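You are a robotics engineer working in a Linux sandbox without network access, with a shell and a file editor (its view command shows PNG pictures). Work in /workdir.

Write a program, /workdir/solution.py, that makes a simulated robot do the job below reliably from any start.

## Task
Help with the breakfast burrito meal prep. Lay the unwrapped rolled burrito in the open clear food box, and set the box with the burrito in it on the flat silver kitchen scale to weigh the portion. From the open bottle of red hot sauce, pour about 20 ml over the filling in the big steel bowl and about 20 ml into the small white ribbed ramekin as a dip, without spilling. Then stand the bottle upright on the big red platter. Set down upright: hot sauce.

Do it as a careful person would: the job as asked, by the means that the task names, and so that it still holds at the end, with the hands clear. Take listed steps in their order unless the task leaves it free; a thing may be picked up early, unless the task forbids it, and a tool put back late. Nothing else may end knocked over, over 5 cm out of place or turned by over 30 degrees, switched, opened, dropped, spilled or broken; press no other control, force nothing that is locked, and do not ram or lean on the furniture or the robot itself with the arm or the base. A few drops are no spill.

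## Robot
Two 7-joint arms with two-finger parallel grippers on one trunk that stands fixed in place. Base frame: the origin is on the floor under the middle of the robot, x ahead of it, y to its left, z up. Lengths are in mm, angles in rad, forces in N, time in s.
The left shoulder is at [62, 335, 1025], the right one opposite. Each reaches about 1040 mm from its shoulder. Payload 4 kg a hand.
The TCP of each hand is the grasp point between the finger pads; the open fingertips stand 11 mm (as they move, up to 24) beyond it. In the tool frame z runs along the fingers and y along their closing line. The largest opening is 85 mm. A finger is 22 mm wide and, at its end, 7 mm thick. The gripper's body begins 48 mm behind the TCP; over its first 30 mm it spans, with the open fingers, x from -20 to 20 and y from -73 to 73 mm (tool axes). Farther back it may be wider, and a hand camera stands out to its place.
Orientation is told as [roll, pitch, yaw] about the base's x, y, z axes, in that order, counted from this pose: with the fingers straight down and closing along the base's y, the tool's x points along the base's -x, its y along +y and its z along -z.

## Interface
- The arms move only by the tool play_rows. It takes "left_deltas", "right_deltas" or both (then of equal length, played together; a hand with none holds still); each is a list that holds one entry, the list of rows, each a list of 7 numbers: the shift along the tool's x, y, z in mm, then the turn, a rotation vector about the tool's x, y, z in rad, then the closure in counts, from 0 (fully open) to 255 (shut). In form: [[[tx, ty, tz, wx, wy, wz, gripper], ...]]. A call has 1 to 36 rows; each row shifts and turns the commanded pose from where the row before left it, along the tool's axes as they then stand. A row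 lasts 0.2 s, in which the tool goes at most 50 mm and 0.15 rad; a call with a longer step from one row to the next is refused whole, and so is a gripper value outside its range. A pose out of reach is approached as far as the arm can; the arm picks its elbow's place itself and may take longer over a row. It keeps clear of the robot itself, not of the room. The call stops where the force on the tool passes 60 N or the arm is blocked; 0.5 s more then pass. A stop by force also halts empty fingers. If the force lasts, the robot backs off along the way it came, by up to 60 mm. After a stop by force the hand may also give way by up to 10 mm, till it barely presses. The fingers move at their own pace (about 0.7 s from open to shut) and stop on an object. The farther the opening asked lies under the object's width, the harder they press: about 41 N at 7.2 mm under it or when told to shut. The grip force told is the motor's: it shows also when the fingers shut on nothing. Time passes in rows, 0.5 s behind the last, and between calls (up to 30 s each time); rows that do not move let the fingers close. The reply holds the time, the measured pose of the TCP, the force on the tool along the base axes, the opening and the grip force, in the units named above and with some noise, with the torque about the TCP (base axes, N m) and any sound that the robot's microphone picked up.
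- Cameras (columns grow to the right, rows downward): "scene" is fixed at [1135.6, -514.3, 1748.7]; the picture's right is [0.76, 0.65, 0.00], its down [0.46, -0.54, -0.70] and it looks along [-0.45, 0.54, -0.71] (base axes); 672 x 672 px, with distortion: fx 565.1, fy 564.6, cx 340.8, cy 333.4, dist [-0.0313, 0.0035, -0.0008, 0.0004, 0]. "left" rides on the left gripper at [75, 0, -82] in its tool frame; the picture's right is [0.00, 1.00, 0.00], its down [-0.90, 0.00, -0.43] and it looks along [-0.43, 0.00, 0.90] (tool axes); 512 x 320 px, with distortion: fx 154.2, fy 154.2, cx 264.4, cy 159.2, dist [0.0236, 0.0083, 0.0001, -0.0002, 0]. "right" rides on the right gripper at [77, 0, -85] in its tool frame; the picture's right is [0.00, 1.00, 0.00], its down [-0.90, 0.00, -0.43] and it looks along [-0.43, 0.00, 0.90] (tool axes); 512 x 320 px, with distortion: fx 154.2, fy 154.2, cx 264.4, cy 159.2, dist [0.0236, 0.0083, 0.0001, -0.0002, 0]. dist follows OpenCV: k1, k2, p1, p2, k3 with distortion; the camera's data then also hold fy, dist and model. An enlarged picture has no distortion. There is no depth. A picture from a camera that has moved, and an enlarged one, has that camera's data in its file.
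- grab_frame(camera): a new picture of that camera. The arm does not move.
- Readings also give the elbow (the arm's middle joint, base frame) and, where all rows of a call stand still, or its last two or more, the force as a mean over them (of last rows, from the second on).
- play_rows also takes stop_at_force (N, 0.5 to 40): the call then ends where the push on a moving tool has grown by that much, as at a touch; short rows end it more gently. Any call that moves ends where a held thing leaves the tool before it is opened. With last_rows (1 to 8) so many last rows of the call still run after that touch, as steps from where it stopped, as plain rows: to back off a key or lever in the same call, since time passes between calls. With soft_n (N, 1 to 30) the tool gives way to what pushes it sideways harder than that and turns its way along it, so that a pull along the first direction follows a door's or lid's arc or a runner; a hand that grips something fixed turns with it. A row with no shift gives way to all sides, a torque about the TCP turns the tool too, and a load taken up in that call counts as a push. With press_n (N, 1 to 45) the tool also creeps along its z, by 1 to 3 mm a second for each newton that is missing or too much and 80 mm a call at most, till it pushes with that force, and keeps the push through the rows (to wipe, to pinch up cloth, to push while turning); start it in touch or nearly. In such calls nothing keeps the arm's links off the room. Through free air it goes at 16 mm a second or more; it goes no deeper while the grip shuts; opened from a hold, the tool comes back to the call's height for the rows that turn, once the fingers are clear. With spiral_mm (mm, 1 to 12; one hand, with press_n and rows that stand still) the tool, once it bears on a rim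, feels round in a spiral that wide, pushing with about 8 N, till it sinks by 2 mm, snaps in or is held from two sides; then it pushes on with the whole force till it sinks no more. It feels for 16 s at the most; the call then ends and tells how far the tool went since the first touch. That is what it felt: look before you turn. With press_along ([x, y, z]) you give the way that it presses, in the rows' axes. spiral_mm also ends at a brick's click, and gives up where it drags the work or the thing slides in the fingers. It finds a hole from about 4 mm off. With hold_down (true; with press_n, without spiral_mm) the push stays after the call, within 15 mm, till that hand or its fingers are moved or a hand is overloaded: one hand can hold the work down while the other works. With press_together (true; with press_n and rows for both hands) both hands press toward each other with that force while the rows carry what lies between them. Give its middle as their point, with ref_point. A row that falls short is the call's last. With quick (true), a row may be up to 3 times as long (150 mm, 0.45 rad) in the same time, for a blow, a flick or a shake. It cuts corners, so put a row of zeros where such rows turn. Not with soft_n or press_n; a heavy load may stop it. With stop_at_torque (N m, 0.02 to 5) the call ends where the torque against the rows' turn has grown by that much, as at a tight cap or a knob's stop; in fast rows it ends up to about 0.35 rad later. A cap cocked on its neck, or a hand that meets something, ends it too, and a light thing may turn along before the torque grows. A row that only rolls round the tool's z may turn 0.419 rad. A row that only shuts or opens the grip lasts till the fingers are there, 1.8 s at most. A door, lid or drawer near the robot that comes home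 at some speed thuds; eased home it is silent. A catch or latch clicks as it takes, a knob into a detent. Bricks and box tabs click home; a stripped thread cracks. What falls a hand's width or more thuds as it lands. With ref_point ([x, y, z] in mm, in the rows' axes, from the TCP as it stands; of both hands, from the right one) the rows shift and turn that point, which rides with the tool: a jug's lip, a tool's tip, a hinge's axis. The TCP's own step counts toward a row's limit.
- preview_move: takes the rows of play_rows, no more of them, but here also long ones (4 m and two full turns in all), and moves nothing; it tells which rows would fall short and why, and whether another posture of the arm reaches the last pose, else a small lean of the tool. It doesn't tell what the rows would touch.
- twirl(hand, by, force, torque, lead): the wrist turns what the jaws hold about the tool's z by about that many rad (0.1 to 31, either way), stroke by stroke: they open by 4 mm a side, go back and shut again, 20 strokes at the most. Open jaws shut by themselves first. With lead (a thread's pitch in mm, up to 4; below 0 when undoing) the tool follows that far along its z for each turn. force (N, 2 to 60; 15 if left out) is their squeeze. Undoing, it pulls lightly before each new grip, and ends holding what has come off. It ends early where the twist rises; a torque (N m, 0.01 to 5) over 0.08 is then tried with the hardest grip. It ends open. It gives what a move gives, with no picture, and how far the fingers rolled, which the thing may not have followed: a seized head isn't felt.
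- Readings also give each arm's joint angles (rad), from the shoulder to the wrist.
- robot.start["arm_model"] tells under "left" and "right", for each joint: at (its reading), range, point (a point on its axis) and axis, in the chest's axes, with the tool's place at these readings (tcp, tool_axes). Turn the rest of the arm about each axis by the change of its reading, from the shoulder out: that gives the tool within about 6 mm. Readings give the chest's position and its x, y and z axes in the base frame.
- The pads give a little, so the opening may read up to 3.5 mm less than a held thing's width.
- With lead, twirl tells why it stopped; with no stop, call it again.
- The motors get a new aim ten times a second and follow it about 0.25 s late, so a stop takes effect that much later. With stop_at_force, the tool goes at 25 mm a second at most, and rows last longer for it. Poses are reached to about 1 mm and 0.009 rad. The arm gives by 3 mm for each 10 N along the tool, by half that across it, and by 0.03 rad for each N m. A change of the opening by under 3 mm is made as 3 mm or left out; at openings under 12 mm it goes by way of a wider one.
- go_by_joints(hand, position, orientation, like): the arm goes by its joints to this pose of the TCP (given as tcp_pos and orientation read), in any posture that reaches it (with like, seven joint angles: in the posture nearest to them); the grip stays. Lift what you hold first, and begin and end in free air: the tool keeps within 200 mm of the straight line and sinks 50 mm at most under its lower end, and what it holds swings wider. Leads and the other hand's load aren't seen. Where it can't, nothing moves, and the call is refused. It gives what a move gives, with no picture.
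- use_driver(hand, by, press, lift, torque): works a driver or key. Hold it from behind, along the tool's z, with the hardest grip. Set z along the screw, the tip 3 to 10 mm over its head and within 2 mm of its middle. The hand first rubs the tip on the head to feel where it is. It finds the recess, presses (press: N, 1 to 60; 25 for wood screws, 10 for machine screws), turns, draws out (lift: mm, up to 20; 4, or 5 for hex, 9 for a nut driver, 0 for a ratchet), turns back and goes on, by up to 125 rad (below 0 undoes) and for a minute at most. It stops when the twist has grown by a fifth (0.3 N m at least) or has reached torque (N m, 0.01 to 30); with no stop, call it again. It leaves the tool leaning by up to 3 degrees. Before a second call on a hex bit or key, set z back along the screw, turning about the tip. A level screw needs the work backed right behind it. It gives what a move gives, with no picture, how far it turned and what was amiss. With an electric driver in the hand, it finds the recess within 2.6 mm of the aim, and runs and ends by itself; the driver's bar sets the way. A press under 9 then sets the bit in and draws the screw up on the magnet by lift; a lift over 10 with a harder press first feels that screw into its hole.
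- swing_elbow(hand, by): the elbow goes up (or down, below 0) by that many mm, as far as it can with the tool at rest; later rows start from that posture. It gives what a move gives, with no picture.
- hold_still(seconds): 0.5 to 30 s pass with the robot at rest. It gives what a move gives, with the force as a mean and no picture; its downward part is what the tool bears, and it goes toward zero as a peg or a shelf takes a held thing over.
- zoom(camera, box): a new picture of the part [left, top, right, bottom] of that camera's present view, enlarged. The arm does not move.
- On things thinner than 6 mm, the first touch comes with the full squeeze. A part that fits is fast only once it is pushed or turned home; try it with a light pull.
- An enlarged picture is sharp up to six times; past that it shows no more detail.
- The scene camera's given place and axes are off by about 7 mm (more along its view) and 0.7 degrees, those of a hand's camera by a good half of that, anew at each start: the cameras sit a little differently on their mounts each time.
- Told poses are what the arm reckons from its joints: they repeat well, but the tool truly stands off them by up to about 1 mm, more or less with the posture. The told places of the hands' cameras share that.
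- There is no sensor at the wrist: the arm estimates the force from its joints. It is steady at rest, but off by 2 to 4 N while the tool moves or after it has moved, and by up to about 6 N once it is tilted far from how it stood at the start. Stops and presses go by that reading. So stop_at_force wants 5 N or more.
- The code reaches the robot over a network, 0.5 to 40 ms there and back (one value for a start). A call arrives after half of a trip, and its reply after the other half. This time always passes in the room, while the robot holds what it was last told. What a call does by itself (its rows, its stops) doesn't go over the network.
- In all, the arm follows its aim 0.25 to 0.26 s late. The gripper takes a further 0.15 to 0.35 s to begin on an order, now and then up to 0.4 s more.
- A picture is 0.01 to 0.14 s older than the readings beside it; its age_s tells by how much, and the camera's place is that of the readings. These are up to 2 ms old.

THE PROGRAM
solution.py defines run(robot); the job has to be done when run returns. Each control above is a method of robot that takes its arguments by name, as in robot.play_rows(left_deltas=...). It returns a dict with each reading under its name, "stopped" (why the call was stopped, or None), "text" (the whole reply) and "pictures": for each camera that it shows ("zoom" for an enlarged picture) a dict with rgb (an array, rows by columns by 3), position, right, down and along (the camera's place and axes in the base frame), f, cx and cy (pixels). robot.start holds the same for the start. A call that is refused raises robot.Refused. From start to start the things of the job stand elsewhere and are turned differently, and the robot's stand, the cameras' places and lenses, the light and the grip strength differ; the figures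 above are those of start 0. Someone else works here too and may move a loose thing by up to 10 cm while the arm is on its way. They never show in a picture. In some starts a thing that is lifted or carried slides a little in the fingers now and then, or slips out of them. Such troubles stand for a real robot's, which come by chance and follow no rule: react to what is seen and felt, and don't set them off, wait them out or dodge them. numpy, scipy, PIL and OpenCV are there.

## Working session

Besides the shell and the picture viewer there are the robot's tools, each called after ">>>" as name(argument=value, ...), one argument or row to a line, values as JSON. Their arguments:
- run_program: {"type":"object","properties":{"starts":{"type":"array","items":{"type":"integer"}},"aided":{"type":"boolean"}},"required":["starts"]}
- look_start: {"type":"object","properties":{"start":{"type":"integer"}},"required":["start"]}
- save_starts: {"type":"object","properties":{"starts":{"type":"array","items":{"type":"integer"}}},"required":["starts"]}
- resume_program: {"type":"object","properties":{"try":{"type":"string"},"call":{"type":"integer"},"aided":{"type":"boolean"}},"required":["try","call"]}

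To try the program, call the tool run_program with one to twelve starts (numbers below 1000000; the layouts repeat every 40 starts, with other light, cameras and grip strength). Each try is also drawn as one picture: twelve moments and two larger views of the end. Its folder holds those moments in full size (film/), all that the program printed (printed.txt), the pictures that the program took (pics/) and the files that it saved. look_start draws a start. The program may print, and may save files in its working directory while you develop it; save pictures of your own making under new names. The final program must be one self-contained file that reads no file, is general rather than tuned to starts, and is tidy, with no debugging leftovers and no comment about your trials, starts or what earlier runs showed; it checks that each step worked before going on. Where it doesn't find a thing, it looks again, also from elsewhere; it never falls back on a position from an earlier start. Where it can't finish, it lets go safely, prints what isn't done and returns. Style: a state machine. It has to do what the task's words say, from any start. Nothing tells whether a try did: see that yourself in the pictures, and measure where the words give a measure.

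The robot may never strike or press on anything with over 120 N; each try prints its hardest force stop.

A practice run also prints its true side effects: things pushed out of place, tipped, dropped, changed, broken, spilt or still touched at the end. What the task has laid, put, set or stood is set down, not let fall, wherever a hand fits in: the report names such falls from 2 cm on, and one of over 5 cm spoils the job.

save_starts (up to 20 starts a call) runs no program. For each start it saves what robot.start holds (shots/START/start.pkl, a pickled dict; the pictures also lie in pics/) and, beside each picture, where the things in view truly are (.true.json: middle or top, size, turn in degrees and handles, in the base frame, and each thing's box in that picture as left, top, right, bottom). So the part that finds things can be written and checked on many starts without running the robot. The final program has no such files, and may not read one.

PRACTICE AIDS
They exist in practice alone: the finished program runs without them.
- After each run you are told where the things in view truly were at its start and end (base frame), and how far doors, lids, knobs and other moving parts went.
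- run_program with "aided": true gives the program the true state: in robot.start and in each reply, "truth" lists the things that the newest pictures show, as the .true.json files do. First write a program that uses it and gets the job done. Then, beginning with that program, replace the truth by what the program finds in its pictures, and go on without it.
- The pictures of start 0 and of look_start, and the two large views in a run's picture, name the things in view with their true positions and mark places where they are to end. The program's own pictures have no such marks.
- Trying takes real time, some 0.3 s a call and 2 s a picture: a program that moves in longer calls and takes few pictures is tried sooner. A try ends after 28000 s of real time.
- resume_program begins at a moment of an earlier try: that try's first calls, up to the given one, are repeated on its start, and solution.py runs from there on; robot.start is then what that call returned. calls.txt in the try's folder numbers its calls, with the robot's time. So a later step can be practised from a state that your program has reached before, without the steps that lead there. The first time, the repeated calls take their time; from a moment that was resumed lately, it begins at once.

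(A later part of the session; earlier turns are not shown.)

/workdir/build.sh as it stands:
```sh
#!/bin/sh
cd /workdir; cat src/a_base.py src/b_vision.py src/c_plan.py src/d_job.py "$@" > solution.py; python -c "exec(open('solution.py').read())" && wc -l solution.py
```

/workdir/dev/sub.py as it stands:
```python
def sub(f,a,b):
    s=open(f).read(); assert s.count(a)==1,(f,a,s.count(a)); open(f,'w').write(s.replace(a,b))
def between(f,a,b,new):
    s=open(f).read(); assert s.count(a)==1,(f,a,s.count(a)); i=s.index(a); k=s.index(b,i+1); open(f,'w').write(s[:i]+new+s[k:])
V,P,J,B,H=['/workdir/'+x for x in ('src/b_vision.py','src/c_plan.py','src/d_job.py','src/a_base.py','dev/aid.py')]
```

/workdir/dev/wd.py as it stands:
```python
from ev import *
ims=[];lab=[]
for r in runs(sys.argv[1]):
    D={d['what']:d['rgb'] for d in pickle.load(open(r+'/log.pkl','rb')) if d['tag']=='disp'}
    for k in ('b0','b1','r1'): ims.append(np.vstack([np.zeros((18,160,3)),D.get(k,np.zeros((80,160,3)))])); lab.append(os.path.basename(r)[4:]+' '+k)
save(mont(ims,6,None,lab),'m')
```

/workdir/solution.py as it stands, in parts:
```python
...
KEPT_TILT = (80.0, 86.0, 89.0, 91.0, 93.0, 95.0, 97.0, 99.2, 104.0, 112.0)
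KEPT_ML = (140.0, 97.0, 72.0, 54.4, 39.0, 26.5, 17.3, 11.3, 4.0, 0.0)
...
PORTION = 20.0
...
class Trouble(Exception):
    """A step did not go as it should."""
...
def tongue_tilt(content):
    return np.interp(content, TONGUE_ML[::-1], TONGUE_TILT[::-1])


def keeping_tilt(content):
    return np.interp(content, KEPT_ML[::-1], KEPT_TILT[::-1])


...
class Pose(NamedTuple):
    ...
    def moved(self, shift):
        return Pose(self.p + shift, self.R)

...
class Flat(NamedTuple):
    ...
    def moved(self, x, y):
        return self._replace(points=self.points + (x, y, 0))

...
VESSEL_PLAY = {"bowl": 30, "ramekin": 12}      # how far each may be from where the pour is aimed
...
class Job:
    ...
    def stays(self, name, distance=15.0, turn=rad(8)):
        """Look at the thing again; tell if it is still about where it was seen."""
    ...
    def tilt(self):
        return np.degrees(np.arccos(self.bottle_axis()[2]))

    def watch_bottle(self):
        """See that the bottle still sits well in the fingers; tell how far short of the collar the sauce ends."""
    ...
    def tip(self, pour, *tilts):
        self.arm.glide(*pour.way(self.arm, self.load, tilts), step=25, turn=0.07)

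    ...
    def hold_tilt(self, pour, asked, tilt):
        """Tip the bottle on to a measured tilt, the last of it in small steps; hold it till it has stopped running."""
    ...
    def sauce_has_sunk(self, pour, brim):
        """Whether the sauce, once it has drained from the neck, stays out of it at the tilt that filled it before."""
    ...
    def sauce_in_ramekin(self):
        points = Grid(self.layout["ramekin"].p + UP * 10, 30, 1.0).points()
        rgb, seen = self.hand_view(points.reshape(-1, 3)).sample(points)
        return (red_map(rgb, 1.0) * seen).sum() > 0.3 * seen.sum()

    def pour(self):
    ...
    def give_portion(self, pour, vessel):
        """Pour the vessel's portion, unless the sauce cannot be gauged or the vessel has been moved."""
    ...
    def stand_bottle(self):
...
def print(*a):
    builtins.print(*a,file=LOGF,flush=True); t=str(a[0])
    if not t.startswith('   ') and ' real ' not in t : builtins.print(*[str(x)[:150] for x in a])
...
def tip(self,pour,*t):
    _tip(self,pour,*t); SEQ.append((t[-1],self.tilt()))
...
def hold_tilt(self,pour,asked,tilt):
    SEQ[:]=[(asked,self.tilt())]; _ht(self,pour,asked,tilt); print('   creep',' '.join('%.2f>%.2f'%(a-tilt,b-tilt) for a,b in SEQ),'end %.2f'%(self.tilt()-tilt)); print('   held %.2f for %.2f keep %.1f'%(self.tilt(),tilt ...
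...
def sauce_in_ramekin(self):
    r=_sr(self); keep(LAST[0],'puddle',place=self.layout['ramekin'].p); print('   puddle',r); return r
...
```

>>> run_program(
  starts=[2022,2041,2047,2049,2053,2057,2065,2080],
  aided=true,
)

```text
start 2022: the program ran to its end; ended at 498 s after 262 calls; force stops 0; side effects: ramekin was pushed out of place; picture: runs/028_start2022/film.png
truly, at the start (base frame, mm): rolled burrito middle [716.0, 22.0, 932.0]; food box top [940.0, 364.0, 914.0], turned -107.0 degrees; food box middle [940.0, 364.0, 940.0], turned -107.0 degrees; kitchen scale pan top [598.0, 260.0, 928.0], turned -90.0 degrees; hot sauce bottle middle [608.0, -367.0, 1001.0], turned -16.0 degrees; steel mixing bowl middle [954.0, -207.0, 963.0], turned 180.0 degrees; ramekin middle [939.0, 139.0, 933.0], turned -151.0 degrees; red platter top [614.0, -69.0, 914.0], turned 180.0 degrees; kitchen scale tare button middle [494.0, 205.0, 929.0], slid to -0.0 (shut 0.0, open 2.0); kitchen scale middle [580.0, 260.0, 919.0], turned -90.0 degrees; lid middle [550.0, -330.0, 919.0], turned 180.0 degrees; red platter middle [614.0, -49.0, 922.0], turned 180.0 degrees
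truly, at the end (base frame, mm): rolled burrito middle [716.0, 22.0, 932.0]; food box top [940.0, 364.0, 914.0], turned -107.0 degrees; food box middle [940.0, 364.0, 940.0], turned -107.0 degrees; hot sauce bottle middle [638.0, -35.0, 1005.0], turned 23.0 degrees; steel mixing bowl middle [954.0, -207.0, 963.0], turned 180.0 degrees; ramekin middle [599.0, 265.0, 951.0], turned -157.0 degrees; red platter top [614.0, -69.0, 914.0], turned 180.0 degrees; kitchen scale tare button middle [494.0, 205.0, 929.0], slid to -0.0 (shut 0.0, open 2.0); kitchen scale middle [580.0, 260.0, 919.0], turned -90.0 degrees; red platter middle [614.0, -49.0, 922.0], turned 180.0 degrees
truly, parts that move: kitchen scale tare button slides from 0 (shut) to 2 (open) mm: -0 at the start, -0 to -0 on the way, -0 at the end; island right drawer slides from 0 (shut) to 360 (open) mm: 0 at the start, 0 to 0 on the way, 0 at the end
GAUGE bowl 77.7 aside -75 left
Poured about 20 ml into the bowl; 57 ml are left.
POUR: the bottle has slid in the fingers
POUR: the bottle has slid in the fingers
GAUGE ramekin 60.1 aside 75 left
Poured about 19 ml into the ramekin; 41 ml are left.
reached {'stood', 'boxed', 'weighed', 'ramekin', 'bowl'}

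start 2041: the program ran to its end; ended at 378 s after 210 calls; force stops 0; side effects: ramekin was pushed out of place; picture: runs/028_start2041/film.png
truly, at the start (base frame, mm): rolled burrito middle [716.0, 122.0, 932.0]; food box middle [987.0, 320.0, 940.0], turned 3.0 degrees; kitchen scale pan top [598.0, 360.0, 928.0], turned -90.0 degrees; hot sauce bottle middle [657.0, -224.0, 1001.0], turned 126.0 degrees; steel mixing bowl middle [954.0, -107.0, 963.0], turned 180.0 degrees; ramekin middle [875.0, 168.0, 933.0], turned 5.0 degrees; red platter top [614.0, 31.0, 914.0], turned 180.0 degrees; kitchen scale tare button middle [494.0, 305.0, 929.0], slid to -0.0 (shut 0.0, open 2.0); lid middle [550.0, -230.0, 919.0], turned 180.0 degrees; red platter middle [614.0, 51.0, 922.0], turned 180.0 degrees; kitchen scale middle [580.0, 360.0, 919.0], turned -90.0 degrees
truly, at the end (base frame, mm): rolled burrito middle [716.0, 122.0, 932.0]; food box top [987.0, 320.0, 914.0], turned 3.0 degrees; food box middle [987.0, 320.0, 940.0], turned 3.0 degrees; hot sauce bottle middle [610.0, 58.0, 1005.0], turned 162.0 degrees; steel mixing bowl middle [954.0, -107.0, 963.0], turned 180.0 degrees; ramekin middle [602.0, 362.0, 951.0], turned 1.0 degrees; red platter top [614.0, 31.0, 914.0], turned 180.0 degrees; kitchen scale tare button middle [494.0, 305.0, 929.0], slid to -0.0 (shut 0.0, open 2.0); kitchen scale middle [580.0, 360.0, 919.0], turned -90.0 degrees; red platter middle [614.0, 51.0, 922.0], turned 180.0 degrees
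truly, parts that move: kitchen scale tare button slides from 0 (shut) to 2 (open) mm: -0 at the start, -0 to -0 on the way, -0 at the end
GAUGE bowl 67.3 aside -75 left
Poured about 20 ml into the bowl; 47 ml are left.
GAUGE ramekin 45.4 aside -75 left
Poured about 20 ml into the ramekin; 26 ml are left.
reached {'ramekin', 'stood', 'weighed', 'boxed', 'bowl'}

start 2047: the program ran to its end; ended at 383 s after 213 calls; force stops 0; side effects: ramekin was pushed out of place; picture: runs/028_start2047/film.png
truly, at the start (base frame, mm): rolled burrito middle [716.0, 122.0, 932.0]; food box top [854.0, 441.0, 914.0], turned -91.0 degrees; food box middle [854.0, 441.0, 940.0], turned -91.0 degrees; kitchen scale pan top [598.0, 360.0, 928.0], turned -90.0 degrees; hot sauce bottle middle [681.0, -254.0, 1001.0], turned 168.0 degrees; steel mixing bowl middle [954.0, -107.0, 963.0], turned 180.0 degrees; ramekin middle [872.0, 182.0, 933.0], turned -76.0 degrees; red platter top [614.0, 31.0, 914.0], turned 180.0 degrees; lid middle [550.0, -230.0, 919.0], turned 180.0 degrees; kitchen scale tare button middle [494.0, 305.0, 929.0], slid to -0.0 (shut 0.0, open 2.0); red platter middle [614.0, 51.0, 922.0], turned 180.0 degrees
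truly, at the end (base frame, mm): rolled burrito middle [716.0, 122.0, 932.0]; food box top [854.0, 441.0, 914.0], turned -91.0 degrees; food box middle [854.0, 441.0, 940.0], turned -91.0 degrees; kitchen scale pan top [598.0, 360.0, 928.0], turned -90.0 degrees; hot sauce bottle middle [609.0, 84.0, 1005.0], turned -152.0 degrees; steel mixing bowl middle [954.0, -107.0, 963.0], turned 180.0 degrees; ramekin middle [601.0, 359.0, 951.0], turned -79.0 degrees; red platter top [614.0, 31.0, 914.0], turned 180.0 degrees; kitchen scale tare button middle [494.0, 305.0, 929.0], slid to -0.0 (shut 0.0, open 2.0); kitchen scale middle [580.0, 360.0, 919.0], turned -90.0 degrees; red platter middle [614.0, 51.0, 922.0], turned 180.0 degrees
truly, parts that move: kitchen scale tare button slides from 0 (shut) to 2 (open) mm: -0 at the start, -0 to -0 on the way, -0 at the end
GAUGE bowl 64.9 aside -75 left
Poured about 20 ml into the bowl; 45 ml are left.
GAUGE ramekin 44.2 aside -75 left
Poured about 21 ml into the ramekin; 23 ml are left.
reached {'stood', 'ramekin', 'weighed', 'boxed', 'bowl'}

start 2049: the program ran to its end; ended at 373 s after 211 calls; force stops 0; side effects: ramekin was pushed out of place; picture: runs/028_start2049/film.png
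truly, at the start (base frame, mm): rolled burrito middle [716.0, 172.0, 932.0]; food box top [802.0, 600.0, 914.0], turned -142.0 degrees; food box middle [802.0, 600.0, 940.0], turned -142.0 degrees; kitchen scale pan top [598.0, 410.0, 928.0], turned -90.0 degrees; hot sauce bottle middle [640.0, -174.0, 1001.0], turned -84.0 degrees; steel mixing bowl middle [954.0, -56.0, 963.0], turned 180.0 degrees; ramekin middle [885.0, 287.0, 933.0], turned -44.0 degrees; red platter top [614.0, 81.0, 914.0], turned 180.0 degrees; lid middle [550.0, -180.0, 919.0], turned -180.0 degrees; red platter middle [614.0, 101.0, 922.0], turned 180.0 degrees; kitchen scale tare button middle [494.0, 355.0, 929.0], slid to -0.0 (shut 0.0, open 2.0)
truly, at the end (base frame, mm): rolled burrito middle [716.0, 172.0, 932.0]; food box top [802.0, 600.0, 914.0], turned -142.0 degrees; food box middle [802.0, 600.0, 940.0], turned -142.0 degrees; hot sauce bottle middle [614.0, 101.0, 1005.0], turned -47.0 degrees; steel mixing bowl middle [954.0, -56.0, 963.0], turned -180.0 degrees; ramekin middle [601.0, 409.0, 951.0], turned -47.0 degrees; red platter top [614.0, 81.0, 914.0], turned 180.0 degrees; kitchen scale tare button middle [494.0, 355.0, 929.0], slid to -0.0 (shut 0.0, open 2.0); kitchen scale middle [580.0, 410.0, 919.0], turned -90.0 degrees; red platter middle [614.0, 101.0, 922.0], turned 180.0 degrees
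truly, parts that move: kitchen scale tare button slides from 0 (shut) to 2 (open) mm: -0 at the start, -0 to -0 on the way, -0 at the end
GAUGE bowl 84.6 aside -75 left
Poured about 20 ml into the bowl; 65 ml are left.
GAUGE ramekin 63.7 aside -75 left
Poured about 22 ml into the ramekin; 42 ml are left.
reached {'bowl', 'stood', 'boxed', 'ramekin', 'weighed'}

start 2053: the program ran to its end; ended at 415 s after 229 calls; force stops 0; side effects: ramekin was pushed out of place; picture: runs/028_start2053/film.png
truly, at the start (base frame, mm): rolled burrito middle [716.0, 122.0, 932.0]; food box top [858.0, 391.0, 914.0], turned 28.0 degrees; food box middle [858.0, 391.0, 940.0], turned 28.0 degrees; kitchen scale pan top [598.0, 360.0, 928.0], turned -90.0 degrees; hot sauce bottle middle [638.0, -201.0, 1001.0], turned -39.0 degrees; steel mixing bowl middle [954.0, -107.0, 963.0], turned 180.0 degrees; ramekin middle [898.0, 194.0, 933.0], turned 86.0 degrees; red platter top [614.0, 31.0, 914.0], turned 180.0 degrees; kitchen scale tare button middle [494.0, 305.0, 929.0], slid to -0.0 (shut 0.0, open 2.0); lid middle [550.0, -230.0, 919.0], turned 180.0 degrees; red platter middle [614.0, 51.0, 922.0], turned 180.0 degrees; kitchen scale middle [580.0, 360.0, 919.0], turned -90.0 degrees
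truly, at the end (base frame, mm): rolled burrito middle [716.0, 122.0, 932.0]; food box top [858.0, 391.0, 914.0], turned 28.0 degrees; food box middle [858.0, 391.0, 940.0], turned 28.0 degrees; kitchen scale pan top [598.0, 360.0, 928.0], turned -90.0 degrees; hot sauce bottle middle [617.0, 51.0, 1005.0], turned 8.0 degrees; steel mixing bowl middle [954.0, -107.0, 963.0], turned 180.0 degrees; ramekin middle [601.0, 363.0, 951.0], turned 80.0 degrees; red platter top [614.0, 31.0, 914.0], turned 180.0 degrees; kitchen scale tare button middle [494.0, 305.0, 929.0], slid to -0.0 (shut 0.0, open 2.0); kitchen scale middle [580.0, 360.0, 919.0], turned -90.0 degrees; red platter middle [614.0, 51.0, 922.0], turned 180.0 degrees
truly, parts that move: kitchen scale tare button slides from 0 (shut) to 2 (open) mm: -0 at the start, -0 to -0 on the way, -0 at the end
GAUGE bowl 82.3 aside -75 left
Poured about 19 ml into the bowl; 63 ml are left.
GAUGE ramekin 62.5 aside 75 left
Poured about 19 ml into the ramekin; 43 ml are left.
reached {'boxed', 'ramekin', 'bowl', 'weighed', 'stood'}
harness the bottle has slid in the fingers

start 2057: the program ran to its end; ended at 378 s after 205 calls; force stops 0; side effects: ramekin was pushed out of place; picture: runs/028_start2057/film.png
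truly, at the start (base frame, mm): rolled burrito middle [716.0, 122.0, 932.0]; food box top [887.0, 481.0, 914.0], turned 161.0 degrees; food box middle [887.0, 481.0, 940.0], turned 161.0 degrees; kitchen scale pan top [598.0, 360.0, 928.0], turned -90.0 degrees; hot sauce bottle middle [642.0, -263.0, 1001.0], turned -138.0 degrees; steel mixing bowl middle [954.0, -107.0, 963.0], turned 180.0 degrees; ramekin middle [880.0, 150.0, 933.0], turned 180.0 degrees; red platter top [614.0, 31.0, 914.0], turned 180.0 degrees; kitchen scale tare button middle [494.0, 305.0, 929.0], slid to -0.0 (shut 0.0, open 2.0); lid middle [550.0, -230.0, 919.0], turned 180.0 degrees; red platter middle [614.0, 51.0, 922.0], turned 180.0 degrees; kitchen scale middle [580.0, 360.0, 919.0], turned -90.0 degrees
truly, at the end (base frame, mm): rolled burrito middle [716.0, 122.0, 932.0]; food box top [887.0, 481.0, 914.0], turned 161.0 degrees; food box middle [887.0, 481.0, 940.0], turned 161.0 degrees; kitchen scale pan top [598.0, 360.0, 928.0], turned -90.0 degrees; hot sauce bottle middle [614.0, 53.0, 1005.0], turned -120.0 degrees; steel mixing bowl middle [954.0, -107.0, 963.0], turned 180.0 degrees; ramekin middle [605.0, 361.0, 951.0], turned -172.0 degrees; red platter top [614.0, 31.0, 914.0], turned 180.0 degrees; kitchen scale tare button middle [494.0, 305.0, 929.0], slid to -0.0 (shut 0.0, open 2.0); kitchen scale middle [580.0, 360.0, 919.0], turned -90.0 degrees; red platter middle [614.0, 51.0, 922.0], turned 180.0 degrees
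truly, parts that move: kitchen scale tare button slides from 0 (shut) to 2 (open) mm: -0 at the start, -0 to -0 on the way, -0 at the end; island right drawer slides from 0 (shut) to 360 (open) mm: 0 at the start, 0 to 0 on the way, 0 at the end
GAUGE bowl 66.2 aside -75 left
Poured about 18 ml into the bowl; 48 ml are left.
GAUGE ramekin 47.9 aside -75 left
Poured about 22 ml into the ramekin; 26 ml are left.
reached {'ramekin', 'stood', 'bowl', 'weighed', 'boxed'}

start 2065: the program ran to its end; ended at 377 s after 213 calls; force stops 0; side effects: ramekin was pushed out of place; picture: runs/028_start2065/film.png
truly, at the start (base frame, mm): rolled burrito middle [716.0, 122.0, 932.0]; food box top [841.0, 350.0, 914.0], turned 170.0 degrees; food box middle [841.0, 350.0, 940.0], turned 170.0 degrees; kitchen scale pan top [598.0, 360.0, 928.0], turned -90.0 degrees; hot sauce bottle middle [718.0, -264.0, 1001.0], turned -117.0 degrees; steel mixing bowl middle [954.0, -107.0, 963.0], turned 180.0 degrees; ramekin middle [889.0, 122.0, 933.0], turned 79.0 degrees; red platter top [614.0, 31.0, 914.0], turned 180.0 degrees; lid middle [550.0, -230.0, 919.0], turned 180.0 degrees; kitchen scale tare button middle [494.0, 305.0, 929.0], slid to -0.0 (shut 0.0, open 2.0); red platter middle [614.0, 51.0, 922.0], turned 180.0 degrees
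truly, at the end (base frame, mm): rolled burrito middle [716.0, 122.0, 932.0]; food box top [841.0, 350.0, 914.0], turned 170.0 degrees; food box middle [841.0, 350.0, 940.0], turned 170.0 degrees; kitchen scale pan top [598.0, 360.0, 928.0], turned -90.0 degrees; hot sauce bottle middle [610.0, 52.0, 1005.0], turned -114.0 degrees; steel mixing bowl middle [954.0, -107.0, 963.0], turned 180.0 degrees; ramekin middle [603.0, 360.0, 951.0], turned 86.0 degrees; kitchen scale tare button middle [494.0, 305.0, 929.0], slid to -0.0 (shut 0.0, open 2.0); kitchen scale middle [580.0, 360.0, 919.0], turned -90.0 degrees; red platter middle [614.0, 51.0, 922.0], turned 180.0 degrees
truly, parts that move: kitchen scale tare button slides from 0 (shut) to 2 (open) mm: -0 at the start, -0 to -0 on the way, -0 at the end
GAUGE bowl 67.8 aside -75 left
Poured about 19 ml into the bowl; 49 ml are left.
GAUGE ramekin 45.3 aside -75 left
Poured about 20 ml into the ramekin; 26 ml are left.
reached {'ramekin', 'boxed', 'stood', 'bowl', 'weighed'}

start 2080: the program ran to its end; ended at 394 s after 211 calls; force stops 0; side effects: ramekin was pushed out of place; picture: runs/028_start2080/film.png
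truly, at the start (base frame, mm): rolled burrito middle [716.0, 72.0, 932.0]; food box top [925.0, 377.0, 914.0], turned -73.0 degrees; food box middle [925.0, 377.0, 940.0], turned -73.0 degrees; kitchen scale pan top [598.0, 310.0, 928.0], turned -90.0 degrees; hot sauce bottle middle [721.0, -271.0, 1001.0], turned -163.0 degrees; steel mixing bowl middle [954.0, -157.0, 963.0], turned 180.0 degrees; ramekin middle [878.0, 170.0, 933.0], turned -174.0 degrees; red platter top [614.0, -19.0, 914.0], turned 180.0 degrees; kitchen scale tare button middle [494.0, 255.0, 929.0], slid to -0.0 (shut 0.0, open 2.0); lid middle [550.0, -280.0, 919.0], turned 180.0 degrees; kitchen scale middle [580.0, 310.0, 919.0], turned -90.0 degrees; red platter middle [614.0, 1.0, 922.0], turned 180.0 degrees
truly, at the end (base frame, mm): rolled burrito middle [716.0, 72.0, 932.0]; food box top [925.0, 377.0, 914.0], turned -73.0 degrees; food box middle [925.0, 377.0, 940.0], turned -73.0 degrees; kitchen scale pan top [598.0, 310.0, 928.0], turned -90.0 degrees; hot sauce bottle middle [608.0, -2.0, 1005.0], turned -163.0 degrees; steel mixing bowl middle [954.0, -157.0, 963.0], turned 180.0 degrees; ramekin middle [597.0, 313.0, 951.0], turned -179.0 degrees; red platter top [614.0, -19.0, 914.0], turned 180.0 degrees; kitchen scale tare button middle [494.0, 255.0, 929.0], slid to -0.0 (shut 0.0, open 2.0); kitchen scale middle [580.0, 310.0, 919.0], turned -90.0 degrees; red platter middle [614.0, 1.0, 922.0], turned 180.0 degrees
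truly, parts that move: kitchen scale tare button slides from 0 (shut) to 2 (open) mm: -0 at the start, -0 to -0 on the way, -0 at the end; island right drawer slides from 0 (shut) to 360 (open) mm: 0 at the start, 0 to 0 on the way, 0 at the end; carton flap turns from 48 (shut) to -35 (open) degrees: 0 at the start, 0 to 0 on the way, 0 at the end
GAUGE bowl 77.0 aside 75 right
Poured about 19 ml into the bowl; 58 ml are left.
GAUGE ramekin 59.3 aside -75 right
Poured about 19 ml into the ramekin; 40 ml are left.
reached {'ramekin', 'bowl', 'stood', 'weighed', 'boxed'}
```

```bash
cd /workdir/dev; python wd.py 028; grep -h "creep" ../runs/028_start*/log.txt | awk '{printf "%s(%d) ", $NF, NF-3}'; echo; grep -h "stop t" ../runs/028*/log.txt | cut -c1-70 | awk '{$2="";$6="";print}' | sort | uniq -c; sed -n '/^STAND_BOTTLE t/,$p' ../runs/028_start2047/log.txt | cut -c1-200 | head -30
```

```text
0.04(6) -0.18(5) 0.03(7) -0.09(5) 0.02(6) 0.23(7) -0.05(6) 0.31(7) -0.11(6) -0.07(5) -0.25(4) 0.27(7) -0.10(5) 0.07(6) -0.12(6) -0.13(6) 
      7 stop  stopped in row  (left hand): the force on the tool ch
      1 stop  stopped in row  (left hand): the force on the tool cha
STAND_BOTTLE t248.1 real 1648 left [0.46, 0.91, 1.01, 1.55, -2.36, 0.94, 1.91]
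   neck t252.0 tilt 0.29 True slide -0.5 gap 34.8 w 45.1 true [ 83.1   0.3 -23.4] tilt 0
   sight t262.0 bottle True score 0.28 err [ 2. -2.  0.] 0.0
reached {'stood', 'ramekin', 'weighed', 'boxed', 'bowl'}
TAKE_BOTTLE t262.0 real 1699 left [1.84, 1.2, 2.06, 2.28, -2.02, 0.73, 1.11]
   sight t265.2 bottle True score 0.44 err [ 0. -1.  0.] 0.0
   joints t277.3 left [ 555.   135.4 1200. ]
   sight t278.8 bottle True score 0.30 err [ 0. -2.  0.] 0.0
   sight t284.7 bottle True score 0.30 err [1. 0. 0.] 0.0
   neck t292.9 tilt 0.30 True slide 0.5 gap 26.5 w 44.4 true [ 83.4  -0.1 -23.5] tilt 0
   neck t296.7 tilt 0.31 True slide 0.2 gap 59.8 w 44.4 true [ 82.9  -0.3 -22.6] tilt 0
   joints t314.8 left [ 448.2  350.9 1200. ]
   sight t316.1 scale True score 0.77 err [ 0. -2.  0.] 0.0
TAKE_BOTTLE t316.1 real 1849 left [-0.02, -0.31, 0.02, 2.06, 0.02, 0.65, -0.01]
   sight t319.3 bottle True score 0.16 err [0. 0. 0.] 0.0
   joints t327.6 left [ 531.5  390.9 1200. ]
   sight t328.9 bottle True score 0.23 err [0. 0. 0.] 0.0
   sight t334.7 bottle True score 0.19 err [2. 0. 0.] 0.0
   neck t343.1 tilt 0.20 True slide 0.8 gap 10.5 w 44.4 true [ 83.9   0.2 -22.2] tilt 0
   neck t346.6 tilt 0.37 True slide 1.0 gap 28.2 w 44.4 true [ 84.   -0.9 -22.3] tilt 0
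   sight t358.9 ramekin True score 0.92 err [-5. -1.  0.] 0.0
   stop t375.0 stopped in row 13 (left hand): the force on the tool changed by as much as was asked; the commanded pose now lies on the row's line, as far along as the tool got [] off aim [ 0.2 -0.1  
   sight t382.0 scale True score 0.78 err [-1. -2.  0.] 0.0
```

View /workdir/tmp/m.png

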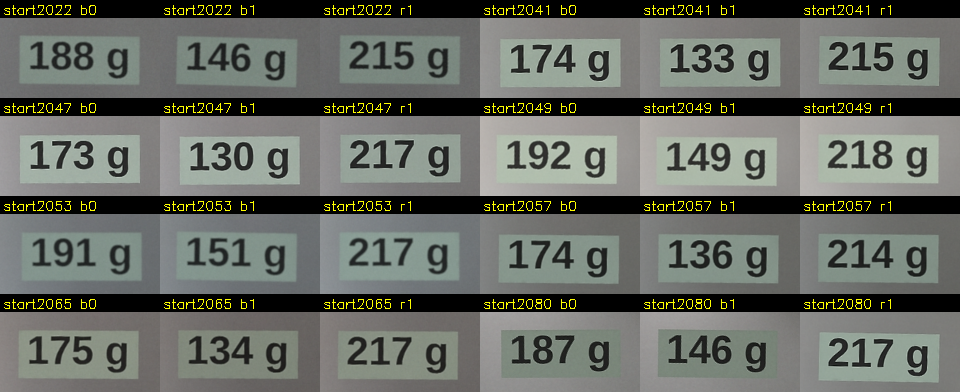

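```bash
cd /workdir/dev; python - <<'E'
from sub import *
between(J,"    def give_portion(self, pour, vessel):","    def stand_bottle(self):",'''    def give_portion(self, pour, vessel):
        """Pour the vessel's portion, unless the sauce cannot be gauged or the vessel has been moved."""
        if vessel not in self.to_keep:
            content = self.content(pour)
            if content is None:
                self.unclear.append(pour.azimuth)
                return
            self.tip(pour, 72, 60, 45)
            self.watch_bottle()
            if not self.stays(vessel, VESSEL_PLAY[vessel]):
                return
            self.to_keep[vessel], self.unclear = content - PORTION, []
        content = self.to_keep[vessel] + PORTION
        brim = tongue_tilt(content)
        self.tip(pour, 60, 72, brim)
        self.hold_tilt(pour, brim, keeping_tilt(self.to_keep[vessel]))
        left = np.interp(self.tilt(), KEPT_TILT, KEPT_ML)
        if content - left < 0.8 * PORTION:
            raise Trouble(f"the bottle did not tip far enough over the {vessel}")
        if not (self.sauce_in_ramekin() if vessel == "ramekin" else self.sauce_has_sunk(pour, brim)):
            raise Trouble(f"no sauce is seen to have run into the {vessel}")
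        print(f"Poured about {content - left:.0f} ml into the {vessel}.")
        self.to_keep[vessel] = left
        self.reached.add(vessel)

''')
E
cd ..; ./build.sh; awk 'length>120{print FILENAME": "FNR": "length}' solution.py; grep -n "open(\|pickle\|truth\|import " solution.py; grep -n "#" solution.py | cut -c1-130
```

```text
1544 solution.py
6:from collections import Counter
7:from contextlib import suppress
8:from enum import Enum, auto
9:from itertools import chain, product
10:from operator import itemgetter
11:from typing import NamedTuple
13:import cv2
14:import numpy as np
15:from scipy.spatial.transform import Rotation
17:# ------------------------------------------------------------------ the things
21:PLATTER_FLAT = 135.0                    # radius of its level middle
23:PAN_OFFSET = 18.0                       # from the scale's middle, away from its display
28:SPOON_REACH, SPOON_TOP = 215.0, 1045.0  # how far its handle stands out of the bowl
34:# The bottle's content in ml: what it keeps back at a tilt, and what it holds
35:# when the sauce creeps to within TONGUE_GAP of the collar at a tilt.
43:# ------------------------------------------------------------------- the robot
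50:# Balls (x, y, z, radius) in tool axes that fill the hand behind its fingers.
75:# -------------------------------------------------------------------- geometry
161:# -------------------------------------------------------------------- the arms
317:# ---------------------------------------------------------------------- vision
319:NECK_GRAIN = 0.25       # mm per sample on the bottle's neck
320:LEAST_SEEN = 0.6        # a trait of which less is in sight counts for less
446:    cells: int          # from the centre to the edge
547:    shape: list         # traits that fix where the thing is
548:    marks: list         # further traits that tell it from other things
549:    period: float       # the turn after which it looks the same; 0 if it is round
550:    enough: float       # the least score that counts as a find
663:        self.across /= -np.copysign(np.linalg.norm(self.across), self.across[2])     # downward
684:        least = np.interp(depths, (35, 41), (0.33, 0.23))[:, None]      # the shoulder's sheen makes the sauce paler
691:# -------------------------------------------------------------------- planning
695:SAG = 0.11      # how far a held thing may hang down, for each mm from the grip
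696:FOOTPRINTS = {  # upright posts that cover a thing: along its length, radius, height
921:    azimuth: float      # of the fingers while the bottle is upright
922:    aside: float        # from that azimuth to the direction in which the bottle tips
956:# --------------------------------------------------------------------- the job
983:VESSEL_PLAY = {"bowl": 30, "ramekin": 12}      # how far each may be from where the pour is aimed
984:OVERVIEWS = [[(-110, -280), (-110, 280)], [(60, -200), (60, 200), (-200, 0)]]   # ahead and left of the platter
993:        self.arm = self.arms[0]         # the one that works
996:        self.leads = {}                 # for each thing, other places where it may be
998:        self.tried = []                 # tool axes of the grasps that have come to nothing since the last good one
999:        self.reached = set()            # goals, and "staged" once the box stands by the burrito
1000:        self.to_keep = {}               # for each vessel, the ml to stay in the bottle after its portion
1001:        self.unclear = []               # azimuths from which the sauce could not be made out
1016:    # ---- moving
1095:    # ---- seeing
1173:        if self.load:       # it hides a part of the thing, so the earlier look was the better one
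1206:    # ---- the states
```

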